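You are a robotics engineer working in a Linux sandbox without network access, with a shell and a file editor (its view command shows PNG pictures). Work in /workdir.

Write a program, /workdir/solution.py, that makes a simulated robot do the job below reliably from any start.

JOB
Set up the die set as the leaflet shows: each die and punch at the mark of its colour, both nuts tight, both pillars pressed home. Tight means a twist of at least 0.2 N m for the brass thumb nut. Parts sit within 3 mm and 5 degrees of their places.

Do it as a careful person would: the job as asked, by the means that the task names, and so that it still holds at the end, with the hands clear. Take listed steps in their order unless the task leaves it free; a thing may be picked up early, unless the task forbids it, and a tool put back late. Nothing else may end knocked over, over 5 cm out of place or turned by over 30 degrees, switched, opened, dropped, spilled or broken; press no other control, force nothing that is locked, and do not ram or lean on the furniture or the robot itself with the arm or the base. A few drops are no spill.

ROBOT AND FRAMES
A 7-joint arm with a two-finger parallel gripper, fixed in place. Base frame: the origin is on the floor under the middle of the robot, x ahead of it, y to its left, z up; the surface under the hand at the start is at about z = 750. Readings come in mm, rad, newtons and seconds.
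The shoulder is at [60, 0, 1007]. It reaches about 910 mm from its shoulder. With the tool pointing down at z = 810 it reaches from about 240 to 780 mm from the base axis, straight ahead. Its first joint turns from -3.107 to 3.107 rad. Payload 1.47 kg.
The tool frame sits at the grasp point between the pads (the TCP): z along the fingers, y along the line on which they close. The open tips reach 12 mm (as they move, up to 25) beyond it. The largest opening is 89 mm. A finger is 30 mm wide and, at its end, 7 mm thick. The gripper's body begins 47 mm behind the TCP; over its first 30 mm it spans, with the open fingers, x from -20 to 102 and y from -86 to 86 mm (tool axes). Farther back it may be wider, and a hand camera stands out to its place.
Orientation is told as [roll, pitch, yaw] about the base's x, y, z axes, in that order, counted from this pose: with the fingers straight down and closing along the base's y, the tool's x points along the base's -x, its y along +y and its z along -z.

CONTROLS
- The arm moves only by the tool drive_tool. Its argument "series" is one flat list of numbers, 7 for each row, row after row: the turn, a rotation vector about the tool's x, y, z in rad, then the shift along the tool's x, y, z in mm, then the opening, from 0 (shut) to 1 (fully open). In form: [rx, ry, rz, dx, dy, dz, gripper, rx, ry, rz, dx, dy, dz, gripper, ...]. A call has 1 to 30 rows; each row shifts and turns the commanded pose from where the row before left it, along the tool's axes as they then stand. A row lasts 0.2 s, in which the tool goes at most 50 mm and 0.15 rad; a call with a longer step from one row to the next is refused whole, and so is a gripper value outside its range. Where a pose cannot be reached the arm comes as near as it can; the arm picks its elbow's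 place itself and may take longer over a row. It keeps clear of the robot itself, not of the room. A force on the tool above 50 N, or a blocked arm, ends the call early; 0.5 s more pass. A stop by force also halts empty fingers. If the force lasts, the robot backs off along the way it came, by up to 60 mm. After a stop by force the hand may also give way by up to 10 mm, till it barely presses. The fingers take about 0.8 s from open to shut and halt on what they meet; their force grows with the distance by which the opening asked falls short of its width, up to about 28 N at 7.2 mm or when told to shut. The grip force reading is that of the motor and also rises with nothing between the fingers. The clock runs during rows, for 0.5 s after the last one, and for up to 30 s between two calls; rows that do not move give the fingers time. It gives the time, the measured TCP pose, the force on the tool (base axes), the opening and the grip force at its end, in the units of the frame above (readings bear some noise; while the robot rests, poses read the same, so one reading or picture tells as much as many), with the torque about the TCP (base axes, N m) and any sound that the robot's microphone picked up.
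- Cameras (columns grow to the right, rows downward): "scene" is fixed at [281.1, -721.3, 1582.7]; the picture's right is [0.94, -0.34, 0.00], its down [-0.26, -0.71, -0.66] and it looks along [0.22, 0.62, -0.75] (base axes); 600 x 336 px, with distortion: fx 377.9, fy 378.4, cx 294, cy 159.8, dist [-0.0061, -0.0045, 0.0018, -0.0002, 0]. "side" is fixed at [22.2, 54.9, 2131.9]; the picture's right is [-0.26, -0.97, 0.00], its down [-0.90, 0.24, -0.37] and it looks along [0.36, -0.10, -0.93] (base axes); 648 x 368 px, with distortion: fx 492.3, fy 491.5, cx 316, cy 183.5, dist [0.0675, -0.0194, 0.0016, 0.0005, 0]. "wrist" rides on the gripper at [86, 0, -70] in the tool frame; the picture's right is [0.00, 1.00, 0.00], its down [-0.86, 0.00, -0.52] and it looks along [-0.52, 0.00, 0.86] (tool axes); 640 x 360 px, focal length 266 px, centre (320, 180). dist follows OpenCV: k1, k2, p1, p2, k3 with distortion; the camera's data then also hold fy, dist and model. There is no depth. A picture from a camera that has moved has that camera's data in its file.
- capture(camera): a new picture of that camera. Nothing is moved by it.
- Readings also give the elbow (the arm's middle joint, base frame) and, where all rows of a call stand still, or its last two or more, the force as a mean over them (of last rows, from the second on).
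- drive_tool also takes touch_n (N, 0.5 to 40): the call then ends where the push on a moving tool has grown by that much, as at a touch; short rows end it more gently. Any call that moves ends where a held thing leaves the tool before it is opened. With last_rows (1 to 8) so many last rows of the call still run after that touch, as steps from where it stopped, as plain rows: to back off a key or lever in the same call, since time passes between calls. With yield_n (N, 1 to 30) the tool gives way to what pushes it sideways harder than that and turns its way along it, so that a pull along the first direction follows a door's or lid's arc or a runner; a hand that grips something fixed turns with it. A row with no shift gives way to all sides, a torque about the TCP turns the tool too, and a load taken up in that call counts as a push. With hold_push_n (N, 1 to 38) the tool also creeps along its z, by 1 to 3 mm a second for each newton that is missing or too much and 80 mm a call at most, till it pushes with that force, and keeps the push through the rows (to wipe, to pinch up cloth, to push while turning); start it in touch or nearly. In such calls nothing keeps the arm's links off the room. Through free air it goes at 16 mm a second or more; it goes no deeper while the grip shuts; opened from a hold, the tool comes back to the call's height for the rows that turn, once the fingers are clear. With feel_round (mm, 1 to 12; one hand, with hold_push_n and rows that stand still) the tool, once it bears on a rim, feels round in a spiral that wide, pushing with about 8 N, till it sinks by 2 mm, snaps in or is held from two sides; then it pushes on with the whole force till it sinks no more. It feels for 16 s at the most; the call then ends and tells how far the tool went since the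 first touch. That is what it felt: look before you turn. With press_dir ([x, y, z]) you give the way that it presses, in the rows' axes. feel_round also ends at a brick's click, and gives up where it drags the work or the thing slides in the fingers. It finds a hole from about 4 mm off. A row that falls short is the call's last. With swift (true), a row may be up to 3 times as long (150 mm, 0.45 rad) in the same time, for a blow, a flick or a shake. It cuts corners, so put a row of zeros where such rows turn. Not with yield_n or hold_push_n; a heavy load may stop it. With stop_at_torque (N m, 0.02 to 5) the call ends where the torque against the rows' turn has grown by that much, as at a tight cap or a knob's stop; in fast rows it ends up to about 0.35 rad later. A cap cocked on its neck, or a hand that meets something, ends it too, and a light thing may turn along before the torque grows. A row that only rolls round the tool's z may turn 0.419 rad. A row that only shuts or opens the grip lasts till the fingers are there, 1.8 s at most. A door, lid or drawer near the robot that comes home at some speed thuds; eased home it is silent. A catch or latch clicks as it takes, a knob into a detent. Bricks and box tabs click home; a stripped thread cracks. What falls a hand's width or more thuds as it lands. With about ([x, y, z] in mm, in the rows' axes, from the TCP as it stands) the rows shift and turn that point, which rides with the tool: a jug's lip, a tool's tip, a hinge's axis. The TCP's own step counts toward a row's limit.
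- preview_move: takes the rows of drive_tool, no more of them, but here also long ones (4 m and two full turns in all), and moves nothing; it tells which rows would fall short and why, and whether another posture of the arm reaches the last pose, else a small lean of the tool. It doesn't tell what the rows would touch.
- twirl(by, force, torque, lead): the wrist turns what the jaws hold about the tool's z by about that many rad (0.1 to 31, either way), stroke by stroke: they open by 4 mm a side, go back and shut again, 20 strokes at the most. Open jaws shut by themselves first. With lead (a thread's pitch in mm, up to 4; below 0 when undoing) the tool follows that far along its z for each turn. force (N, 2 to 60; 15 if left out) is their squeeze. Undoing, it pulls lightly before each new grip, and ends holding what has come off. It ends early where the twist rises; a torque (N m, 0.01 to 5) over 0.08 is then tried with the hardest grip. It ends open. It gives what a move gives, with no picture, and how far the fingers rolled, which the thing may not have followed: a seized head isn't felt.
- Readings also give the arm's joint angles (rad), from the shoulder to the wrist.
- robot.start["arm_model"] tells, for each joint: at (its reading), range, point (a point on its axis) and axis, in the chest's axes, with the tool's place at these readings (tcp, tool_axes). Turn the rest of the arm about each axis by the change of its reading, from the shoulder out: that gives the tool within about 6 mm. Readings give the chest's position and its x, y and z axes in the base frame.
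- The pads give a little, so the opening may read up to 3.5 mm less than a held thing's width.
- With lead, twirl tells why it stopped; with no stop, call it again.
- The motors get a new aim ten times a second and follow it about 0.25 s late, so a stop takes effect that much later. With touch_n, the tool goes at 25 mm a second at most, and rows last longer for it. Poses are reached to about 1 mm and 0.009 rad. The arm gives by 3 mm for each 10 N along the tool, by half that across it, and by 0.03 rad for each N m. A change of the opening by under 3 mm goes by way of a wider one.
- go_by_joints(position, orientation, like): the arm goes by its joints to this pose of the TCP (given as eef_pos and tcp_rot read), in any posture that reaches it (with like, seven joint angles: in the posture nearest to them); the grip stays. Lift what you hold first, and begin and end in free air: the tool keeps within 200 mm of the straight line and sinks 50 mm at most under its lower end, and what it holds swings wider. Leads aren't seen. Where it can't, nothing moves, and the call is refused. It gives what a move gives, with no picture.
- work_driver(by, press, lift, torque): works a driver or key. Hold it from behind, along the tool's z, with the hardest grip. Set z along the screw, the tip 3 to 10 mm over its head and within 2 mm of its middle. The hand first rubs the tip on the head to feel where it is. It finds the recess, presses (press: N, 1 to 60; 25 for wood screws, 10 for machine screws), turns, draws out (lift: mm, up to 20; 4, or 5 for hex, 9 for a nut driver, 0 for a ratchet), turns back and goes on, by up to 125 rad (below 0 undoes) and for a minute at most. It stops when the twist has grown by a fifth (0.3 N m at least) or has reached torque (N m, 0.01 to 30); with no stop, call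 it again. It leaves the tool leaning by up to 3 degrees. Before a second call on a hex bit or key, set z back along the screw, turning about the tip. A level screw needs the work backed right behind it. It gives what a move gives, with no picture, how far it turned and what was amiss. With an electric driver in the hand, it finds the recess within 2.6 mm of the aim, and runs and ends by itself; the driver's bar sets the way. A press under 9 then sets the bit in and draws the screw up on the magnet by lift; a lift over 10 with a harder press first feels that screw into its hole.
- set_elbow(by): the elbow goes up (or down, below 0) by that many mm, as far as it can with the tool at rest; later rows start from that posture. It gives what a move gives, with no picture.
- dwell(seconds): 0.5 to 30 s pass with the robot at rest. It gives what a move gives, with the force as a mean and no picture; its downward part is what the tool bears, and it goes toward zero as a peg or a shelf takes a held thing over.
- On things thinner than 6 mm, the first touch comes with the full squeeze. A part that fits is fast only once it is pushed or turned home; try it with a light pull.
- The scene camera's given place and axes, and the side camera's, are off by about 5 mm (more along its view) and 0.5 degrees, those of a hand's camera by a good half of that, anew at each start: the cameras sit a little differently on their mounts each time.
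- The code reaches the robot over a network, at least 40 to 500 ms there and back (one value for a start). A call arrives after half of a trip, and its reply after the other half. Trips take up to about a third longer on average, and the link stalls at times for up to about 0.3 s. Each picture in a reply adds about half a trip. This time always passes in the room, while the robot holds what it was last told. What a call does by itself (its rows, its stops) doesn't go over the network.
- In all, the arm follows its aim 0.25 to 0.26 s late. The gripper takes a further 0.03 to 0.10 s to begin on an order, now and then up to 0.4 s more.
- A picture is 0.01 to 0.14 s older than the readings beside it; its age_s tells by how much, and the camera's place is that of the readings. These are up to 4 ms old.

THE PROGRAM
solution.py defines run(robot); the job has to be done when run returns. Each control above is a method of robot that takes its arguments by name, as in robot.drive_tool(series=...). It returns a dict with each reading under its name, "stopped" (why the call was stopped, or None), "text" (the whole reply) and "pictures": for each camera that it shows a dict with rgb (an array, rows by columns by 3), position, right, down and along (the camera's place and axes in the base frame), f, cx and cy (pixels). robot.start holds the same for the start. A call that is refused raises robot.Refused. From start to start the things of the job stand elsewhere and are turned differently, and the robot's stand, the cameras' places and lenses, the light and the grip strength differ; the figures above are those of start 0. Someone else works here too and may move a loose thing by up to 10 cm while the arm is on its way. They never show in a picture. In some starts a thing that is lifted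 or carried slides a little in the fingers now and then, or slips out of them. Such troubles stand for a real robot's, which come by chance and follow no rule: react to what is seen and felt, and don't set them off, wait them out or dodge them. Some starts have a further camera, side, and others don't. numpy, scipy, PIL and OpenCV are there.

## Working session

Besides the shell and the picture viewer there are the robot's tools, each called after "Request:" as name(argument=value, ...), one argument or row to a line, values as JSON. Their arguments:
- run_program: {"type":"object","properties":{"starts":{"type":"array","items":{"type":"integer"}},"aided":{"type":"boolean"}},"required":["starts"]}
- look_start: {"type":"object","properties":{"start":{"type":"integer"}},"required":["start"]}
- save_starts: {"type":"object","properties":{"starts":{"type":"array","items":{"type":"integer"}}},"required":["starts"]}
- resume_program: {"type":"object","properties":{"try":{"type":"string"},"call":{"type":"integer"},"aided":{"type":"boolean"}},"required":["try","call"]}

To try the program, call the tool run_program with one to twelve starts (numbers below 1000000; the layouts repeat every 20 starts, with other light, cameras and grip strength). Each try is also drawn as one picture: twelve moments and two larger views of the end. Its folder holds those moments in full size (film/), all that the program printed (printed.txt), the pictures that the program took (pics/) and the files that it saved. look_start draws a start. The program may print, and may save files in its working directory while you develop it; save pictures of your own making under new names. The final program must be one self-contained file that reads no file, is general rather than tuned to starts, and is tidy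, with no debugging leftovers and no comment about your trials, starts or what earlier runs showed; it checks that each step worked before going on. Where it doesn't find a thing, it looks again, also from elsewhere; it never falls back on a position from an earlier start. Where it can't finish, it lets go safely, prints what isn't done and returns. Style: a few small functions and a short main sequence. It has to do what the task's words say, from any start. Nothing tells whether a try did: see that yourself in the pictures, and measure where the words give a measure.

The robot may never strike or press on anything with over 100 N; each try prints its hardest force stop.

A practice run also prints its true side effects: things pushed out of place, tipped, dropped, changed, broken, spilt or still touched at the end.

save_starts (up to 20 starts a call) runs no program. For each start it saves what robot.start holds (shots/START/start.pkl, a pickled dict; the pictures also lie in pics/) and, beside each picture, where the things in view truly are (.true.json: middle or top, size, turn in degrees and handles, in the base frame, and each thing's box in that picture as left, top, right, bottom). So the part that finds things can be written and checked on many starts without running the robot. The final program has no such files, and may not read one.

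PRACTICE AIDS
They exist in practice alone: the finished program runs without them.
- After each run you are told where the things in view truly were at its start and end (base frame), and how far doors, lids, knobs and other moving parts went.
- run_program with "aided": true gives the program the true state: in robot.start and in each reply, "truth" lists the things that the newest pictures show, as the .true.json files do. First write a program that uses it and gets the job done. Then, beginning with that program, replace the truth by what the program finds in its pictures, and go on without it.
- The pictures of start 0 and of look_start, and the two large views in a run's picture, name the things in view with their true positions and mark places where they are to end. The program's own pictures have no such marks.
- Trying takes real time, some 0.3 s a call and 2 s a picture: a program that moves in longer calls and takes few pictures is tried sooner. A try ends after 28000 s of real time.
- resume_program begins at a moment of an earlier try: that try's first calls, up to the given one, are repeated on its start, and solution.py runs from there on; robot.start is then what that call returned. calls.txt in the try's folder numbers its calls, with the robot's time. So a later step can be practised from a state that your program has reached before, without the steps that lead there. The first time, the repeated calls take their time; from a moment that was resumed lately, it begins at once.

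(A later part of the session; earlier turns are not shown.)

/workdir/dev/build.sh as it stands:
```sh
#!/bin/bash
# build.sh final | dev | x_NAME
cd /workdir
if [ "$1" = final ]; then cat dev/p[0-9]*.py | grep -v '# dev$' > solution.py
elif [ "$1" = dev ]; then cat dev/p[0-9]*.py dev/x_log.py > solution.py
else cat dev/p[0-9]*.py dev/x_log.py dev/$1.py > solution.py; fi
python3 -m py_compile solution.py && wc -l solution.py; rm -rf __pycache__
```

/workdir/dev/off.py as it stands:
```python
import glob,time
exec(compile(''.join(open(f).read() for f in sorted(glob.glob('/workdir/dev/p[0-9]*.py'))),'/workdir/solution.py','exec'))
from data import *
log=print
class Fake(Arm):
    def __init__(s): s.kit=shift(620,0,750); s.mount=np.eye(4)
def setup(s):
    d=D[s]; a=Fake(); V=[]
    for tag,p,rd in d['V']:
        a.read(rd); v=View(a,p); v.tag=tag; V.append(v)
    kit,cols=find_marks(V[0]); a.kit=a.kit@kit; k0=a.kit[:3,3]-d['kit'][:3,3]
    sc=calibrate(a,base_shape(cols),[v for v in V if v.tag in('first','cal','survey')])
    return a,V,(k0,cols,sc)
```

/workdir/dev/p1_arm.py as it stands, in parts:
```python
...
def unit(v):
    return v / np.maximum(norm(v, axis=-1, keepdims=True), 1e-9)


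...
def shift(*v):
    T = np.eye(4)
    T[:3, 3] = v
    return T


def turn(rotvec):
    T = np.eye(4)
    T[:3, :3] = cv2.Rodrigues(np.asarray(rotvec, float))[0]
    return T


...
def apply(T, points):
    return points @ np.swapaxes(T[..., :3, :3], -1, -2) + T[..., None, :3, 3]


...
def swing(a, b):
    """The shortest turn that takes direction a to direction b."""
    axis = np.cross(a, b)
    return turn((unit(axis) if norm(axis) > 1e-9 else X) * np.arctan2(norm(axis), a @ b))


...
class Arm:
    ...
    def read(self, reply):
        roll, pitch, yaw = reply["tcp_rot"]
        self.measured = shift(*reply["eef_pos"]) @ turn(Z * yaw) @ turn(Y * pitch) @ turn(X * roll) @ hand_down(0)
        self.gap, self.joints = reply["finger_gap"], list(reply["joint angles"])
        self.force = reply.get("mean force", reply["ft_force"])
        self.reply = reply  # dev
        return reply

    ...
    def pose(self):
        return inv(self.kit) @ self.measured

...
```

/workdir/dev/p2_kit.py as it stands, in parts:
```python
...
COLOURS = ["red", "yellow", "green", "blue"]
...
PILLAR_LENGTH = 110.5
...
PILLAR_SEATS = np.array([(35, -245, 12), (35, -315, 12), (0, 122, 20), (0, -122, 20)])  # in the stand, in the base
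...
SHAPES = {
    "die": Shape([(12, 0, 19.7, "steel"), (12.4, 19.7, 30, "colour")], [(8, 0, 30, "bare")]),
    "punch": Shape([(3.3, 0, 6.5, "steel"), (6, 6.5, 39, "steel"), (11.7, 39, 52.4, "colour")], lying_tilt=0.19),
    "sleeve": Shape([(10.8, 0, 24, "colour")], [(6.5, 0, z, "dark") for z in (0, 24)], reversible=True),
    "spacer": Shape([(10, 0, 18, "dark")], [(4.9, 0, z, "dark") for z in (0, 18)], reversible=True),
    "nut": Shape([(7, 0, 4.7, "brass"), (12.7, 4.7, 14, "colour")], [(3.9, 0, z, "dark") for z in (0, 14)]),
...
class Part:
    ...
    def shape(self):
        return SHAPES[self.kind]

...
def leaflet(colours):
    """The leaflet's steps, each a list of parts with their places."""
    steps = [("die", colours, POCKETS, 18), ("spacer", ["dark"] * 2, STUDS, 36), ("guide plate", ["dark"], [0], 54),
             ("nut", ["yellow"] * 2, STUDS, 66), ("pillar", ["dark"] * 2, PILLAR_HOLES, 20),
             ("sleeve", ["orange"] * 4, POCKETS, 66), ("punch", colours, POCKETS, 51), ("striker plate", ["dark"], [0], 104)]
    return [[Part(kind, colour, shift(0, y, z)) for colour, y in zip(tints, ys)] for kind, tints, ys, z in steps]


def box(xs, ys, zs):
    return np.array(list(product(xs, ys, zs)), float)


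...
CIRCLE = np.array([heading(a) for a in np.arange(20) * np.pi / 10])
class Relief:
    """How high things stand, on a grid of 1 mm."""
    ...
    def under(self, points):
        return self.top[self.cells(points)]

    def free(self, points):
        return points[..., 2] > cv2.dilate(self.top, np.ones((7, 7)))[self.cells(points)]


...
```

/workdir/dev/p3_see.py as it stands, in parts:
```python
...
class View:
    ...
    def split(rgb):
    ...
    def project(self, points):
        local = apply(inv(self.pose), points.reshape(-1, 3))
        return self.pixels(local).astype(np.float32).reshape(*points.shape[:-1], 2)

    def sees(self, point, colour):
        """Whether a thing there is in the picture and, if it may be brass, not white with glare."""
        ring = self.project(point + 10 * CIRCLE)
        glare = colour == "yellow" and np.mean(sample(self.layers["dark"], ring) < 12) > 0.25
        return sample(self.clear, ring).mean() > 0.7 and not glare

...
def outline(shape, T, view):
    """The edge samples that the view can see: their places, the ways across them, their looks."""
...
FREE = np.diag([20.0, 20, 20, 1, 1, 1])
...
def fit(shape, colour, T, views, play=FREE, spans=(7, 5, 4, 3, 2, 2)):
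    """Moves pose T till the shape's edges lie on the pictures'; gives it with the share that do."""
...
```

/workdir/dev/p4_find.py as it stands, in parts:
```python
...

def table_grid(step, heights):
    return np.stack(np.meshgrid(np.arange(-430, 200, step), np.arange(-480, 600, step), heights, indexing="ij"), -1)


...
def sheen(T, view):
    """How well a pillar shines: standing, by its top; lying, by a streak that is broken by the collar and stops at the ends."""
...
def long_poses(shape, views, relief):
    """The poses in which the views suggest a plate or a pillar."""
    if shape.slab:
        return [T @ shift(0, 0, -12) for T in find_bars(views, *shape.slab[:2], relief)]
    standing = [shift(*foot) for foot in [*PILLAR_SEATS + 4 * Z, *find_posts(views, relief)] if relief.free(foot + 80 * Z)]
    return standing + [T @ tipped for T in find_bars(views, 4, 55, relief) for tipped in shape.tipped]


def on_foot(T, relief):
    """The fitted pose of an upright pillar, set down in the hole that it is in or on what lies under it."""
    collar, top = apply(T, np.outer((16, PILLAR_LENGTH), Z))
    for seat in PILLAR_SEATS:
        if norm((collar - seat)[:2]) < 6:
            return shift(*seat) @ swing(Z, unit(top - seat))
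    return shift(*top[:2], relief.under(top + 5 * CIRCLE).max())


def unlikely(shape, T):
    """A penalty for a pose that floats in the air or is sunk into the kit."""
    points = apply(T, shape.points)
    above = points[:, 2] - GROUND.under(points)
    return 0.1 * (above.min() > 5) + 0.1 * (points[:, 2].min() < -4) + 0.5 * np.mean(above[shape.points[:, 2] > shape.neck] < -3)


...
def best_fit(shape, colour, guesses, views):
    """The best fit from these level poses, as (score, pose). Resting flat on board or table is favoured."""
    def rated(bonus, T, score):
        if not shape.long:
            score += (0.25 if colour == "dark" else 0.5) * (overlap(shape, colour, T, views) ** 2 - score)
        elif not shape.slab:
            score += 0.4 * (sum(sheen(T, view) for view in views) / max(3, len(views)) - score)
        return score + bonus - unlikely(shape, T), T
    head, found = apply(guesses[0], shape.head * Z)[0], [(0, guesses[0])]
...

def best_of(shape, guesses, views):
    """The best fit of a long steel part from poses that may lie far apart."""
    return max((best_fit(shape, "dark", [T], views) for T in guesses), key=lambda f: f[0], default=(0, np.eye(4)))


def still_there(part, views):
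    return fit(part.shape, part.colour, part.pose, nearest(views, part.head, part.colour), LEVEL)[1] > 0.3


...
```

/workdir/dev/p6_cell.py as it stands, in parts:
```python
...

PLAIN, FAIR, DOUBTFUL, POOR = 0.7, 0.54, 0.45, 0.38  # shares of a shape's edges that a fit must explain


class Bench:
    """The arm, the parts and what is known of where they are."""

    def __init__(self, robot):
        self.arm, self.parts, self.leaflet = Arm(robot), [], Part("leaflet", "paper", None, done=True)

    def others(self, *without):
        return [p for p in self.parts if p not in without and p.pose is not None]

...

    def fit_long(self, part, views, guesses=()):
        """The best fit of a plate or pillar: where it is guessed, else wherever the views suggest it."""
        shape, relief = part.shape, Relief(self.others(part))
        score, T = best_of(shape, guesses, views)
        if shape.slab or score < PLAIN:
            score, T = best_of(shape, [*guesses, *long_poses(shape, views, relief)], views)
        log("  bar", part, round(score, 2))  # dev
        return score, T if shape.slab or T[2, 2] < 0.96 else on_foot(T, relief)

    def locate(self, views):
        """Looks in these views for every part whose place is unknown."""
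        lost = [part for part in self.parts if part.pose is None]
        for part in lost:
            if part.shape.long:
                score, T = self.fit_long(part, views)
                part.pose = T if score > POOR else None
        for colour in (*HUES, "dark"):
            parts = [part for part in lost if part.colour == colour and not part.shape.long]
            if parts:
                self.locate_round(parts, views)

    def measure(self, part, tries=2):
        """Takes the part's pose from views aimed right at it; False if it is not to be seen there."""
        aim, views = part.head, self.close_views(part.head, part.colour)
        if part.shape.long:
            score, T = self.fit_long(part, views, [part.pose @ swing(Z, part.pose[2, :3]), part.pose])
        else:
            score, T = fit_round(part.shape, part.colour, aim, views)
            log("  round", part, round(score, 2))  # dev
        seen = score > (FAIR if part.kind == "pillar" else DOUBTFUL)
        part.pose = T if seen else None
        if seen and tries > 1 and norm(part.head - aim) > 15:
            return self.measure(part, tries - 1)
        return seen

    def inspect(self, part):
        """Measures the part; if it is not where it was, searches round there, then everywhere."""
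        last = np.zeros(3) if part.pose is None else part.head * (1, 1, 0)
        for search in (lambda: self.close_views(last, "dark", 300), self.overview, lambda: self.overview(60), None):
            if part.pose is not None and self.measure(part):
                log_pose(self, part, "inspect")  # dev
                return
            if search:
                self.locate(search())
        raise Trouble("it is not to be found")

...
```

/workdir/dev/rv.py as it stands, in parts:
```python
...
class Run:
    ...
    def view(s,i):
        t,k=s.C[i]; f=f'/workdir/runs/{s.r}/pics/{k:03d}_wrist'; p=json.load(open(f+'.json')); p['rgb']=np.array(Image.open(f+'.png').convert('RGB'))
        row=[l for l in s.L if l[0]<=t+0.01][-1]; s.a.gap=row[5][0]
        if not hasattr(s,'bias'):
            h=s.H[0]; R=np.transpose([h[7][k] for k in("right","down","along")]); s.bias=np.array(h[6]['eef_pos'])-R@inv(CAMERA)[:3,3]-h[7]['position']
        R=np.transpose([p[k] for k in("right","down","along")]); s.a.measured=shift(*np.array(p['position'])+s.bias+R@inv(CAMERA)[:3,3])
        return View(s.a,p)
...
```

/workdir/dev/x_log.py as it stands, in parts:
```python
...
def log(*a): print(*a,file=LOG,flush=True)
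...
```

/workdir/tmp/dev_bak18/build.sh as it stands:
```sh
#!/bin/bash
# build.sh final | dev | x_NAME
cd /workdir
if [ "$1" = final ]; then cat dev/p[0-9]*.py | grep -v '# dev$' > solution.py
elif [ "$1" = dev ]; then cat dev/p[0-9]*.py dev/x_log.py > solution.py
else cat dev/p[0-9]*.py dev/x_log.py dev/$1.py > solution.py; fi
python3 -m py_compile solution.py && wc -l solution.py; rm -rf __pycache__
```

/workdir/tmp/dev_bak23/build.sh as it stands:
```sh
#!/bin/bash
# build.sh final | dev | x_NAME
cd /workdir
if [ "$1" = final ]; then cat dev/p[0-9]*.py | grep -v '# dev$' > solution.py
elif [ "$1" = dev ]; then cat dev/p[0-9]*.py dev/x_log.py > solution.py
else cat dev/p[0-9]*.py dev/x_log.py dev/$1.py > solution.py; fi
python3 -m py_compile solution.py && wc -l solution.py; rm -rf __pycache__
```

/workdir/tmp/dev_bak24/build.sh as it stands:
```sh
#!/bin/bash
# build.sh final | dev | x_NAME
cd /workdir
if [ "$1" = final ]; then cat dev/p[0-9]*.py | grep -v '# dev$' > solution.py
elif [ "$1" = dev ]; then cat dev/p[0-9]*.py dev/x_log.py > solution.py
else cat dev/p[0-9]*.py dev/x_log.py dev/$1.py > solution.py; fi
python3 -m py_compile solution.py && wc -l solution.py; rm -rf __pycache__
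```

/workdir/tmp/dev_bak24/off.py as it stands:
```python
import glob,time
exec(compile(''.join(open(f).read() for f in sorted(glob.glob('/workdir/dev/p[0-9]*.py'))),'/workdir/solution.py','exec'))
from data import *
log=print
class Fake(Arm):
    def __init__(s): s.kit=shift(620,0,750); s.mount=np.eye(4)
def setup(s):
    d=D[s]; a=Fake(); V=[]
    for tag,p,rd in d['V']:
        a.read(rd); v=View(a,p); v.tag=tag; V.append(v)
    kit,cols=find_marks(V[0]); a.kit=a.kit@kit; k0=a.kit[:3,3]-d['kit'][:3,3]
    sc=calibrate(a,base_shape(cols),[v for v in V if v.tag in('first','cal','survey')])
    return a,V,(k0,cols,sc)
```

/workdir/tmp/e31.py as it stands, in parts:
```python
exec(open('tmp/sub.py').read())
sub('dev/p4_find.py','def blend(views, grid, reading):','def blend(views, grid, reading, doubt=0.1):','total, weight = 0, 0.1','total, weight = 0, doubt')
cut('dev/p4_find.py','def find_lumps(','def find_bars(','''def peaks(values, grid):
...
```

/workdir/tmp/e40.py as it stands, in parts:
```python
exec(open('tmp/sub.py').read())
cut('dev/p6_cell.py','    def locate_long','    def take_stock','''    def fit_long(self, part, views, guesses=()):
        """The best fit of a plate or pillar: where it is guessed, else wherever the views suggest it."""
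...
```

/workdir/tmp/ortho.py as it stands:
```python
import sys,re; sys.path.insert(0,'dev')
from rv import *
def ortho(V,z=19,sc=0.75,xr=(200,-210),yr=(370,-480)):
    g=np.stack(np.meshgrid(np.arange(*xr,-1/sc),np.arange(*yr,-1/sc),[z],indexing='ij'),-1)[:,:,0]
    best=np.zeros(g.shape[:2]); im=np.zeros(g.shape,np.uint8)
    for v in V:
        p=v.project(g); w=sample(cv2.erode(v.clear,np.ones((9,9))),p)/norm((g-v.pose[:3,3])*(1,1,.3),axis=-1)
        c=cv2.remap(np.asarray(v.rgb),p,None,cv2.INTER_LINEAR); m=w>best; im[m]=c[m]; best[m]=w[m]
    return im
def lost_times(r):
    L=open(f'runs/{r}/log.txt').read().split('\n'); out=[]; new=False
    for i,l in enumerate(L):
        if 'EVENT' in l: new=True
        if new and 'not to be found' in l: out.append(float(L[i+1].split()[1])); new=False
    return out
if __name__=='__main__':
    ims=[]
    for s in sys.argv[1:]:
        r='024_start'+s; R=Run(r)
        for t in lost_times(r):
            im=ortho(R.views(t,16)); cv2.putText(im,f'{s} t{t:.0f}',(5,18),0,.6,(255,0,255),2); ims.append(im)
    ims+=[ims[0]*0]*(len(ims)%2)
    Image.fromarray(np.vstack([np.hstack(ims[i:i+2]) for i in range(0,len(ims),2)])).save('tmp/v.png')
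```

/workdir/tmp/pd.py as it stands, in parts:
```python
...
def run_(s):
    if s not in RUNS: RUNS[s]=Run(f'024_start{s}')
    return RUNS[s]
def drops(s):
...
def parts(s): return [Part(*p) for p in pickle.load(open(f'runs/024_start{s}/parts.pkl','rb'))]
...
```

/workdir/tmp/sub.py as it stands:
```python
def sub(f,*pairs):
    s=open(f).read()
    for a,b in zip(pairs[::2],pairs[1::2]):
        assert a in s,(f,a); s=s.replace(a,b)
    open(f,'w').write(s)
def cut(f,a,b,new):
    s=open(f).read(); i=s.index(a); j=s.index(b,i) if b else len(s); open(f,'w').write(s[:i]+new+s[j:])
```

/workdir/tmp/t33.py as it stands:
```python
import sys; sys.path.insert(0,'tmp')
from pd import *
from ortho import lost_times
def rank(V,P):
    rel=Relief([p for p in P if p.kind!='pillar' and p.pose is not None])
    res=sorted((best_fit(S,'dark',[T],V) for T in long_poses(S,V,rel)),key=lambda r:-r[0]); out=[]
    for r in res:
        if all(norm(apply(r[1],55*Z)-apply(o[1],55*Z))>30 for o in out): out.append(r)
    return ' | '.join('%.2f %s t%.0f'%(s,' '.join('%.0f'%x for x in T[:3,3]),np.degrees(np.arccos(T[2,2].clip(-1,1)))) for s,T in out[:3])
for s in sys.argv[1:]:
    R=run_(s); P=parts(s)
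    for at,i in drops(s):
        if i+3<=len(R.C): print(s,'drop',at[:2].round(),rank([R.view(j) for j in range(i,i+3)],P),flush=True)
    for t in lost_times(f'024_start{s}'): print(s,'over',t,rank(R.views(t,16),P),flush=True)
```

View /workdir/tmp/v.png

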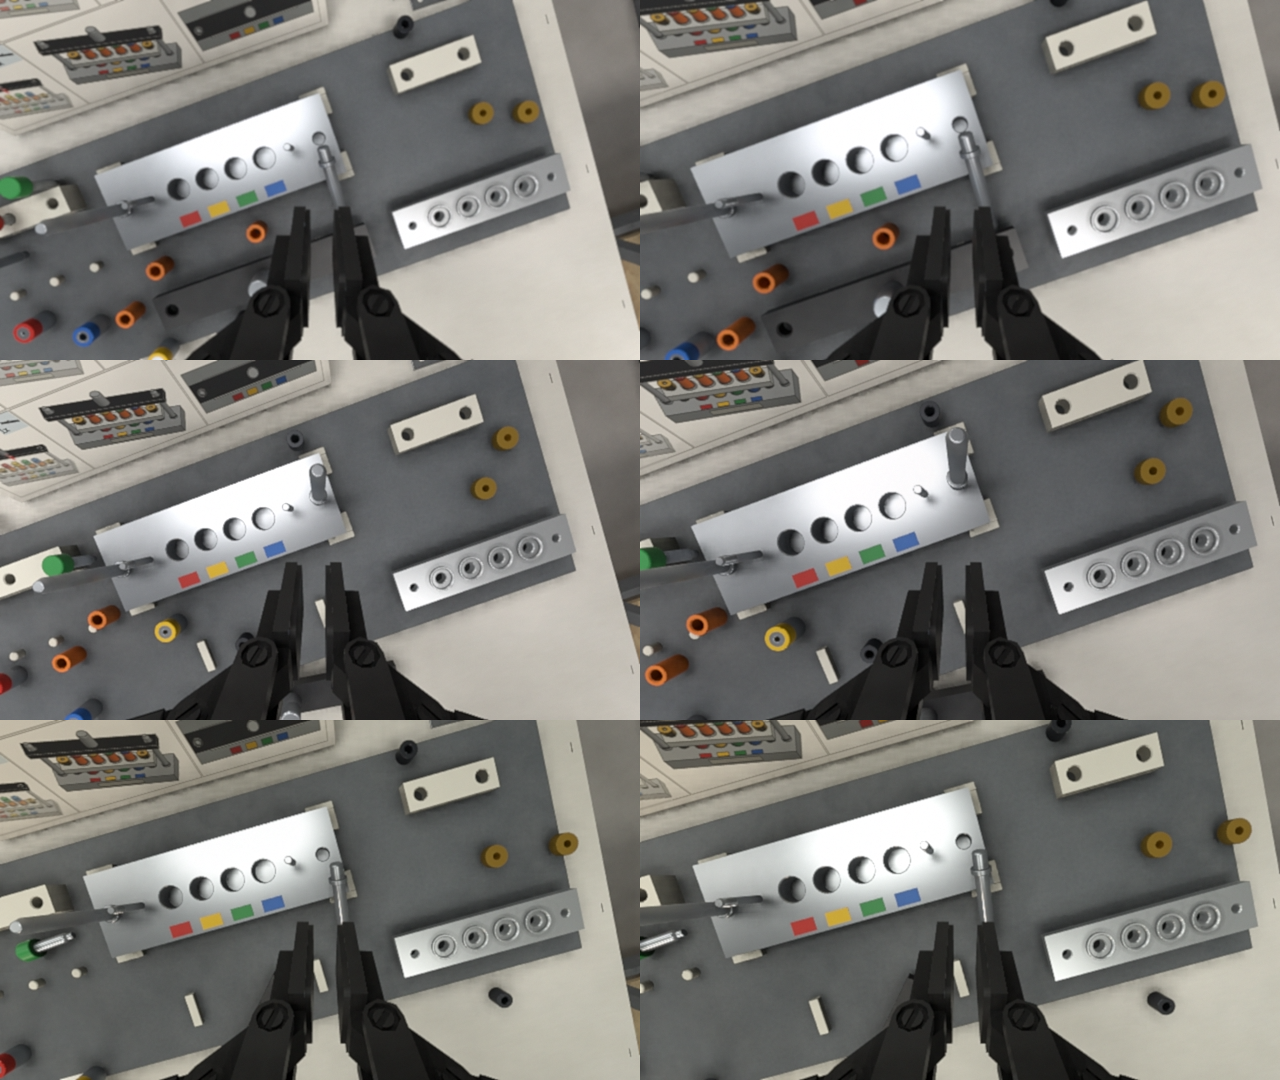

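```bash
cd /workdir; sed -i "s/024_start{s}/{RUN}_start{s}/g; s/^RUNS={}/RUNS={}; RUN=os.environ.get('RUN','025')/" tmp/pd.py; sed -i "s/024_start{s}/{RUN}_start{s}/" tmp/t33.py; cat > tmp/t41.py <<'E'
import sys; sys.path.insert(0,'tmp')
from pd import *
def d(T): return ' '.join('%.0f'%x for x in apply(T,np.outer((0,110),Z)).ravel())
def rank(V,P,near):
    rel=Relief([p for p in P if p.kind!='pillar' and p.pose is not None]+[Part('pillar','dark',None,shift(0,122,20))]); t=time.time()
    G=long_poses(S,V,rel)
    res=sorted(((*best_of(S,[T],V),T) for T in G),key=lambda r:-r[0])
    a=[r for r in res if norm(apply(r[1],55*Z)[0]-near)<25]; b=[r for r in res if norm(apply(r[1],55*Z)[0]-near)>=25]
    print('   ',*['%.2f %s <- %s'%(s,d(T),d(g)) for s,T,g in a[:1]],'| false %.2f %s'%(b[0][0],d(b[0][1])),round(time.time()-t),'s',flush=True)
for s,near in ((63,(-65,-125,40)),(84,(5,-125,78)),(90,(-65,-135,35))):
    if str(s) not in sys.argv: continue
    R=run_(s); P=parts(s); at,i=drops(s)[-1]; print(s)
    for j,n in ((i,3),(i+3,3),(i+9,16)): rank([R.view(k) for k in range(j,j+n)],P,near)
E
export OMP_NUM_THREADS=1; (python3 tmp/t41.py 63 84 > tmp/o1.txt 2>&1 & python3 tmp/t41.py 90 > tmp/o2.txt 2>&1; wait); cat tmp/o1.txt tmp/o2.txt
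```

```text
63
    0.44 6 -119 46 -103 -123 42 <- 8 -120 47 -102 -120 43 | false 0.46 -50 143 11 -42 142 121 6 s
    0.33 7 -122 41 -103 -117 37 <- 10 -122 47 -100 -119 43 | false 0.41 -37 46 38 -42 59 147 6 s
    | false 0.32 -60 139 14 -60 139 124 8 s
84
    0.51 0 -122 32 12 -126 141 <- 10 -124 33 10 -124 143 | false 0.46 -41 137 9 -45 143 118 6 s
    0.33 2 -122 25 7 -126 135 <- 10 -122 33 10 -122 143 | false 0.42 -46 120 12 -46 120 122 6 s
    0.23 1 -123 24 2 -128 133 <- 0 -122 24 0 -122 134 | false 0.36 -187 400 0 -187 400 110 7 s
90
    0.36 -17 -129 42 -127 -125 38 <- -20 -128 47 -130 -128 43 | false 0.38 119 28 0 119 28 110 6 s
    | false 0.29 9 -15 36 6 -17 146 6 s
    | false 0.34 -62 255 12 -62 255 122 8 s
```

```bash
cd /workdir; cat > tmp/e41.py <<'E'
exec(open('tmp/sub.py').read())
cut('dev/p4_find.py','def on_foot','def unlikely','''def seats_under(T):
    """The hole, if any, in which a pillar of this pose stands."""
    return [seat for seat in PILLAR_SEATS if T[2, 2] > 0.96 and norm((apply(T, 16 * Z)[0] - seat)[:2]) < 6]


def on_foot(T, relief):
    """The fitted pose of an upright pillar, set down in the hole that it is in or on what lies under it."""
    top = apply(T, PILLAR_LENGTH * Z)[0]
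    for seat in seats_under(T):
        return shift(*seat) @ swing(Z, unit(top - seat))
    return shift(*top[:2], relief.under(top + 5 * CIRCLE).max())


''')
sub('dev/p4_find.py',"/ max(3, len(views)) - score)\n","/ max(3, len(views)) - score) + 0.08 * len(seats_under(T))\n")
cut('dev/p4_find.py','def best_of','def still_there','''def fit_long(shape, guesses, views, relief):
    """The best fit of a plate or pillar: where it is guessed, else wherever the views suggest it."""
    def add(groups):
        fits = (best_fit(shape, "dark", poses, views) for poses in groups)
        found.extend((score, T) for score, T in fits if shape.slab or relief.free(apply(T, shape.head * Z)[0]))
        found.sort(key=lambda f: -f[0])
    found = [(0, np.eye(4))]
    add([T] for T in guesses)
    if shape.slab or found[0][0] < PLAIN:
        add([T] for T in long_poses(shape, views, relief))
    if not shape.slab and found[0][0] < PLAIN:
        nudges = [shift(0, 0, 50 + along) @ turn((a, b, 0)) @ shift(0, 0, -50) for a, b, along in box(*[(0, 1, -1)] * 3) * (0.15, 0.15, 14)]
        add([T @ nudges for _, T in found[:5]])
    score, T = found[0]
    log("  bar", round(score, 2))  # dev
    return score, T if shape.slab or T[2, 2] < 0.96 else on_foot(T, relief)


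''')
sub('dev/p4_find.py','def table_grid','PLAIN, FAIR, DOUBTFUL, POOR = 0.7, 0.54, 0.45, 0.38  # shares of a shape\'s edges that a fit must explain\n\n\ndef table_grid')
cut('dev/p6_cell.py','PLAIN, FAIR','class Bench','')
cut('dev/p6_cell.py','    def fit_long','    def locate(self','')
sub('dev/p6_cell.py','self.fit_long(part, views)','fit_long(part.shape, [], views, Relief(self.others()))',
 '''            score, T = self.fit_long(part, views, [part.pose @ swing(Z, part.pose[2, :3]), part.pose])''',
 '''            guesses = [part.pose @ swing(Z, part.pose[2, :3]), part.pose]
            score, T = fit_long(part.shape, guesses, views, Relief(self.others(part)))''')
E
python3 tmp/e41.py; cat > tmp/t41.py <<'E'
import sys; sys.path.insert(0,'tmp')
from pd import *
off.log=lambda *a:None
def d(T): return ' '.join('%.0f'%x for x in apply(T,np.outer((0,110),Z)).ravel())
def rank(V,P,near):
    rel=Relief([p for p in P if p.kind!='pillar' and p.pose is not None]+[Part('pillar','dark',None,shift(0,122,20))]); t=time.time()
    s,T=fit_long(S,[],V,rel)
    print('    %.2f %s'%(s,d(T)),norm(apply(T,55*Z)[0]-near)<25,round(time.time()-t),'s',flush=True)
for s,near in ((63,(-65,-125,40)),(84,(5,-125,78)),(90,(-65,-135,35))):
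    if str(s) not in sys.argv: continue
    R=run_(s); P=parts(s); at,i=drops(s)[-1]; print(s)
    for j,n in ((i,3),(i+3,3),(i+9,16)): rank([R.view(k) for k in range(j,j+n)],P,near)
E
export OMP_NUM_THREADS=1; (python3 tmp/t41.py 63 84 > tmp/o1.txt 2>&1 & python3 tmp/t41.py 90 > tmp/o2.txt 2>&1; wait); cat tmp/o1.txt tmp/o2.txt
```

```text
63
    0.52 -43 141 36 -43 141 146 False 7 s
    0.41 -44 58 36 -44 58 146 False 8 s
    0.38 -56 252 21 -56 252 131 False 11 s
84
    0.61 0 -122 20 11 -125 129 True 8 s
    0.52 0 -122 20 11 -126 129 True 7 s
    0.44 0 -122 20 11 -126 129 True 9 s
90
    0.43 1 -138 63 -102 -125 25 True 6 s
    0.36 -36 -12 36 -36 -12 146 False 7 s
    0.39 -68 -332 12 -68 -332 122 False 10 s
```

```bash
cd /workdir; cat > tmp/t42.py <<'E'
import sys; sys.path.insert(0,'tmp')
from pd import *
def d(T): return ' '.join('%.0f'%x for x in apply(T,np.outer((0,110),Z)).ravel())
rows=[]
for s,a,b in ((63,(-10,-122,47),(-120,-122,39)),(90,(-22,-131,52),(-127,-127,20))):
    R=run_(s); at,i=drops(s)[-1]; a,b=np.array(a),np.array(b); T=shift(*a)@swing(Z,unit(b-a))
    for j in (i,i+3):
        V=[R.view(k) for k in range(j,j+3)]; sc,F=best_fit(S,'dark',[T],V)
        print(s,round(sc,2),d(F),round(fit(S,'dark',F,V,FREE,(2,))[1],2),[round(float(sheen(F,v)),2) for v in V],unlikely(S,F),[v.sees(apply(F,62*Z)[0],'dark') for v in V])
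        ims=[]
        for v in V:
            c=v.project(apply(F,55*Z))[0]; im=cv2.resize(cv2.getRectSubPix(np.asarray(v.rgb),(70,130),tuple(map(float,c))),(210,390),interpolation=cv2.INTER_CUBIC)
            for p in (v.project(outline(S,F,v)[0])-c+(35,65))*3: cv2.circle(im,tuple(map(int,p)),1,(255,0,0),-1)
            ims.append(im)
        rows.append(np.hstack(ims))
Image.fromarray(np.vstack([np.hstack(rows[:2]),np.hstack(rows[2:])])).save('tmp/v.png')
E
python3 tmp/t42.py
```

```text
63 0.36 -11 -120 52 -119 -119 27 0.46 [0.31, 0.56, 0.41] 0.0 [True, np.False_, True]
63 0.26 -9 -115 48 -116 -125 25 0.4 [-0.46, 0.55, 0.42] 0.0009225092250922509 [True, True, True]
90 0.49 -15 -133 61 -115 -125 17 0.49 [0.75, 0.4, 0.66] 0.0 [True, np.False_, True]
90 0 -22 -131 52 -127 -127 20 0.38 [0.54, 0.08, 0.05] 0.0 [np.False_, np.False_, np.False_]
```

View /workdir/tmp/v.png

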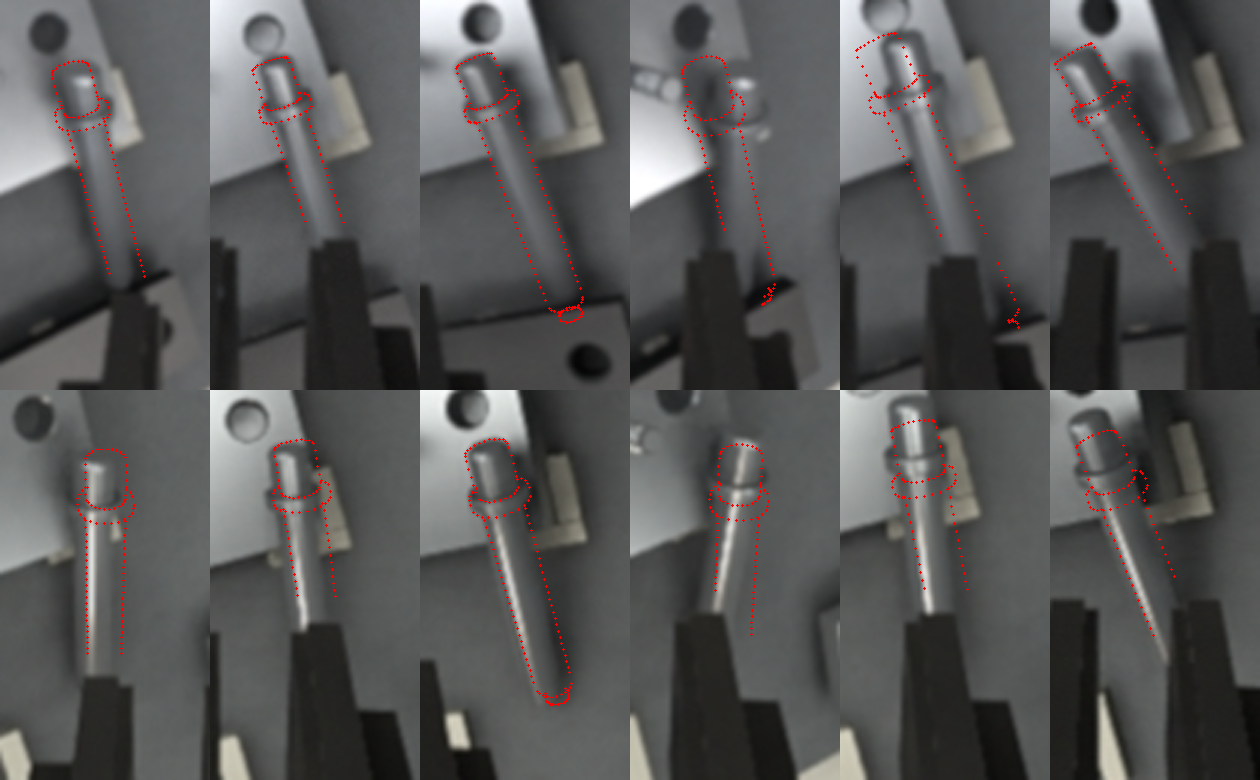

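```bash
cd /workdir; cat > tmp/e42.py <<'E'
exec(open('tmp/sub.py').read())
sub('dev/p4_find.py','''        nudges = [shift(0, 0, 50 + along) @ turn((a, b, 0)) @ shift(0, 0, -50) for a, b, along in box(*[(0, 1, -1)] * 3) * (0.15, 0.15, 14)]
        add([T @ nudges for _, T in found[:5]])
''','''        nudges = [shift(0, 0, pivot + along) @ turn((a, b, 0)) @ shift(0, 0, -pivot)
                  for pivot, along in product((20, 80), (0, 14, -14))
                  for a, b in ((0.15, 0), (-0.15, 0), (0, 0.15), (0, -0.15), (0.35, 0), (-0.35, 0))]
        add([T @ nudges for _, T in found[:8]])
''')
cut('dev/p6_cell.py','        seen = score >','    def inspect','''        part.pose = T
        if tries > 1 and score > POOR and norm(part.head - aim) > 15:
            return self.measure(part, tries - 1)
        if score < (FAIR if part.kind == "pillar" else DOUBTFUL):
            part.pose = None
        return part.pose is not None

''')
E
python3 tmp/e42.py; export OMP_NUM_THREADS=1; (python3 tmp/t41.py 63 84 > tmp/o1.txt 2>&1 & python3 tmp/t41.py 90 > tmp/o2.txt 2>&1; wait); cat tmp/o1.txt tmp/o2.txt
```

```text
63
    0.66 -12 -122 58 -114 -119 16 True 8 s
    0.41 -42 59 36 -42 59 146 False 8 s
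    0.39 -61 142 21 -61 142 131 False 11 s
84
    0.61 0 -122 20 11 -126 129 True 8 s
    0.53 0 -122 20 11 -126 129 True 8 s
    0.46 -65 325 14 -63 287 118 False 10 s
90
    0.44 114 30 0 114 30 110 False 7 s
    0.36 -40 -50 34 -36 -12 137 False 8 s
    0.39 -52 -301 12 -56 -333 117 False 10 s
```

```bash
cd /workdir; cat > tmp/e43.py <<'E'
exec(open('tmp/sub.py').read())
sub('dev/p4_find.py','add([T @ nudges for _, T in found[:8]])','add([T @ nudges for _, T in found if T[2, 2] < 0.7 or seats_under(T)][:6])')
E
python3 tmp/e43.py; export OMP_NUM_THREADS=1; (python3 tmp/t41.py 63 84 > tmp/o1.txt 2>&1 & python3 tmp/t41.py 90 > tmp/o2.txt 2>&1; wait); cat tmp/o1.txt tmp/o2.txt
```

```text
63
    0.66 -12 -122 58 -114 -119 16 True 8 s
    0.41 -42 59 36 -42 59 146 False 7 s
    0.32 -60 139 21 -60 139 131 False 10 s
84
    0.61 0 -122 20 11 -126 129 True 8 s
    0.55 0 -122 20 11 -126 129 True 9 s
    0.45 0 -122 20 11 -126 129 True 11 s
90
    0.41 -15 -129 48 -117 -125 7 True 7 s
    0.33 0 -122 20 -3 -133 129 False 7 s
    0.35 25 -227 34 25 -337 30 False 7 s
```

```bash
cd /workdir; cat > tmp/t43.py <<'E'
# all logged pillar measurements of a run, refitted without guess
import sys,re; sys.path.insert(0,'dev')
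from rv import *
S=SHAPES['pillar']
for r in sys.argv[1:]:
    R=Run(r); out=[]
    V=[R.view(i) for i in range(21)]
    b=Bench.__new__(Bench); b.arm=R.a; steps=leaflet(COLOURS); b.parts=[p for st in steps for p in st if p.shape.long]
    sc=[]; off.log=lambda *a:sc.append(a[-1])
    b.locate(V)
    print(r,'first',[(float(s),p.pose is not None and p.pose[:3,3].round().astype(int).tolist()) for p,s in zip(b.parts,sc)],end=' ')
    for l in open(f'runs/{r}/log.txt'):
        m=re.match(r'\[(\d+)s p(\d+).*pillar inspect \[(.*)\] tilt (\d+)',l)
        if m and (int(m[4])>4 or r[:3]!='025' and '122.' in m[3] or '121.' in m[3]):
            n=int(m[2]); V=[R.view(i) for i in range(n-3,n)]; p=np.array(m[3].split(),float)
            s,F=fit_long(S,[shift(*p+8*Z)]*(int(m[4])<20),V,Relief())
            out.append('%.2f d%.1f t%.0f/%s'%(s,norm(F[:3,3]-p),np.degrees(np.arccos(F[2,2].clip(-1,1))),m[4]))
    print(' | '.join(out),flush=True)
E
export OMP_NUM_THREADS=1; (timeout 570 python3 tmp/t43.py $(ls runs | grep ^025) > tmp/o1.txt 2>&1 &  timeout 570 python3 tmp/t43.py 021_start70 021_start62 023_start65 023_start77 023_start72 023_start82 023_start63 021_start73 023_start74 > tmp/o2.txt 2>&1; wait); cat tmp/o1.txt tmp/o2.txt
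```

```text
025_start63 first [(0.58, [-137, -281, 21]), (0.74, [35, -245, 12]), (0.69, [35, -315, 12]), (0.63, [-137, 0, 20])] 
025_start72 first [(0.67, [-138, -282, 20]), (0.85, [35, -245, 12]), (0.55, [35, -315, 12]), (0.73, [-138, 0, 20])] 
025_start83 first [(0.75, [-138, -282, 20]), (0.82, [35, -245, 12]), (0.68, [35, -315, 12]), (0.68, [-138, 0, 20])] 0.72 d1.6 t92/92
025_start84 first [(0.64, [-139, -281, 20]), (0.77, [35, -245, 12]), (0.7, [35, -315, 12]), (0.77, [-229, -2, 6])] 0.79 d0.6 t92/92 | 0.69 d5.8 t96/92
025_start85 first [(0.76, [-138, -282, 21]), (0.75, [35, -245, 12]), (0.57, [35, -315, 12]), (0.76, [-138, 0, 20])] 0.72 d0.6 t75/78 | 0.77 d1.0 t92/93 | 0.77 d0.2 t92/92 | 0.78 d0.4 t92/92
025_start86 first [(0.73, [-138, -282, 21]), (0.78, [35, -245, 12]), (0.71, [35, -315, 12]), (0.75, [-138, 0, 20])] 0.81 d0.0 t5/5
025_start87 first [(0.63, [-138, -282, 21]), (0.7, [35, -245, 12]), (0.63, [35, -315, 12]), (0.76, [-230, -47, 9])] 
025_start88 first [(0.68, [-137, -281, 21]), (0.77, [35, -245, 12]), (0.66, [35, -315, 12]), (0.72, [-202, -41, 11])] 0.71 d0.6 t77/77 | 0.72 d0.0 t5/5
025_start89 first [(0.74, [-138, -282, 20]), (0.82, [35, -245, 12]), (0.66, [35, -315, 12]), (0.71, [-138, 0, 20])] 
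025_start90 first [(0.63, [-138, -282, 21]), (0.79, [35, -245, 12]), (0.53, [35, -315, 12]), (0.77, [-235, 48, 9])] 0.75 d0.0 t6/6 | 0.69 d0.9 t92/95 | 0.77 d0.8 t92/92
021_start70 first [(0.64, [-137, -281, 20]), (0.85, [35, -245, 12]), (0.51, [35, -315, 12]), (0.78, [-235, 48, 8])] 0.80 d0.1 t0/0 | 0.80 d0.3 t0/0
021_start62 first [(0.56, [-137, -281, 20]), (0.76, [35, -245, 12]), (0.56, [35, -315, 12]), (0.68, [-138, 0, 19])] 
023_start65 first [(0.61, [-138, -282, 20]), (0.72, [35, -245, 12]), (0.67, [35, -315, 12]), (0.75, [-138, 0, 19])] 0.81 d1.9 t1/0 | 0.75 d0.3 t0/0
023_start77 first [(0.58, [-138, -282, 21]), (0.8, [35, -245, 12]), (0.6, [35, -315, 12]), (0.73, [-216, 4, 10])] 0.81 d0.2 t0/0 | 0.72 d0.1 t0/0
023_start72 first [(0.69, [-138, -281, 21]), (0.84, [35, -245, 12]), (0.55, [35, -315, 12]), (0.71, [-138, 0, 20])] 0.74 d0.3 t90/90 | 0.72 d120.0 t92/90 | 0.74 d0.5 t90/90 | 0.69 d106.4 t92/90 | 0.60 d107.0 t92/90 | 0.84 d0.4 t0/0 | 0.69 d6.1 t92/90 | 0.65 d102.4 t92/90 | 0.60 d6.3 t93/90 | 0.66 d81.1 t92/80 | 0.68 d86.7 t92/90 | 0.59 d7.7 t92/90 | 0.73 d0.3 t90/90 | 0.64 d77.8 t87/90 | 0.60 d11.7 t92/90 | 0.73 d0.5 t90/90 | 0.65 d84.1 t92/90
023_start82 first [(0.67, [-138, -281, 21]), (0.79, [35, -245, 12]), (0.57, [35, -315, 12]), (0.78, [-138, 0, 20])] 0.82 d0.6 t0/0 | 0.78 d0.8 t1/0
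023_start63 first [(0.64, [-137, -281, 21]), (0.75, [35, -245, 12]), (0.66, [35, -315, 12]), (0.64, [-137, 0, 19])] 0.80 d1.1 t1/0
021_start73 first [(0.68, [-138, -281, 21]), (0.81, [35, -245, 12]), (0.6, [35, -315, 12]), (0.78, [-138, 0, 20])] 0.84 d0.2 t0/0 | 0.81 d0.6 t0/0
023_start74 first [(0.69, [-138, -282, 20]), (0.75, [35, -245, 12]), (0.61, [35, -315, 12]), (0.76, [-215, -16, 10])] 0.79 d0.3 t0/0 | 0.82 d0.1 t0/0
```

```bash
cd /workdir; dev/build.sh final; python3 -m pyflakes solution.py 2>&1 | head; python3 - <<'E'
import ast,re,collections
s=open('solution.py').read(); t=ast.parse(s)
names=set()
for n in ast.walk(t):
    if isinstance(n,(ast.FunctionDef,ast.ClassDef)): names.add(n.name)
    if isinstance(n,ast.Name) and isinstance(n.ctx,ast.Store): names.add(n.id)
    if isinstance(n,ast.Attribute) and isinstance(n.ctx,ast.Store): names.add(n.attr)
    if isinstance(n,ast.alias): names.add(n.asname or n.name)
print([n for n in names if len(re.findall(r'\b'+n+r'\b',s))<2])
print(sorted(((n.end_lineno-n.lineno+1,n.name) for n in ast.walk(t) if isinstance(n,ast.FunctionDef)),reverse=True)[:14])
E
for f in dev/p[0-9]*.py; do awk -v f=$f 'length>120 && !/# dev$/ {print f":"NR": "length}' $f; done | tr '\n' ' '
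```

```text
1309 solution.py
python3.13: No module named pyflakes
['__str__']
[(31, '__init__'), (30, 'find_bars'), (26, 'locate_round'), (22, 'improve'), (21, 'find_edges'), (19, 'outline'), (19, 'move'), (19, 'grasps'), (19, 'find_kit'), (19, 'best_fit'), (18, 'transfer'), (18, 'overlap'), (17, 'fit_long'), (16, 'travel')]
dev/p1_arm.py:196: 123 dev/p2_kit.py:41: 126 dev/p2_kit.py:72: 124 dev/p2_kit.py:116: 125 dev/p3_see.py:18: 125 dev/p3_see.py:26: 124 dev/p3_see.py:91: 128 dev/p3_see.py:106: 122 dev/p3_see.py:168: 125 dev/p3_see.py:169: 121 dev/p4_find.py:47: 124 dev/p4_find.py:56: 126 dev/p4_find.py:99: 128 dev/p4_find.py:103: 124 dev/p4_find.py:112: 129 dev/p4_find.py:121: 123 dev/p4_find.py:142: 129 dev/p4_find.py:155: 124 dev/p5_plan.py:40: 124 dev/p5_plan.py:96: 122 dev/p5_plan.py:98: 121 dev/p5_plan.py:135: 128 dev/p5_plan.py:147: 123 dev/p5_plan.py:156: 129 dev/p6_cell.py:96: 135 dev/p6_cell.py:113: 121 dev/p7_job.py:25: 129 dev/p7_job.py:69: 123 dev/p7_job.py:70: 130 
```

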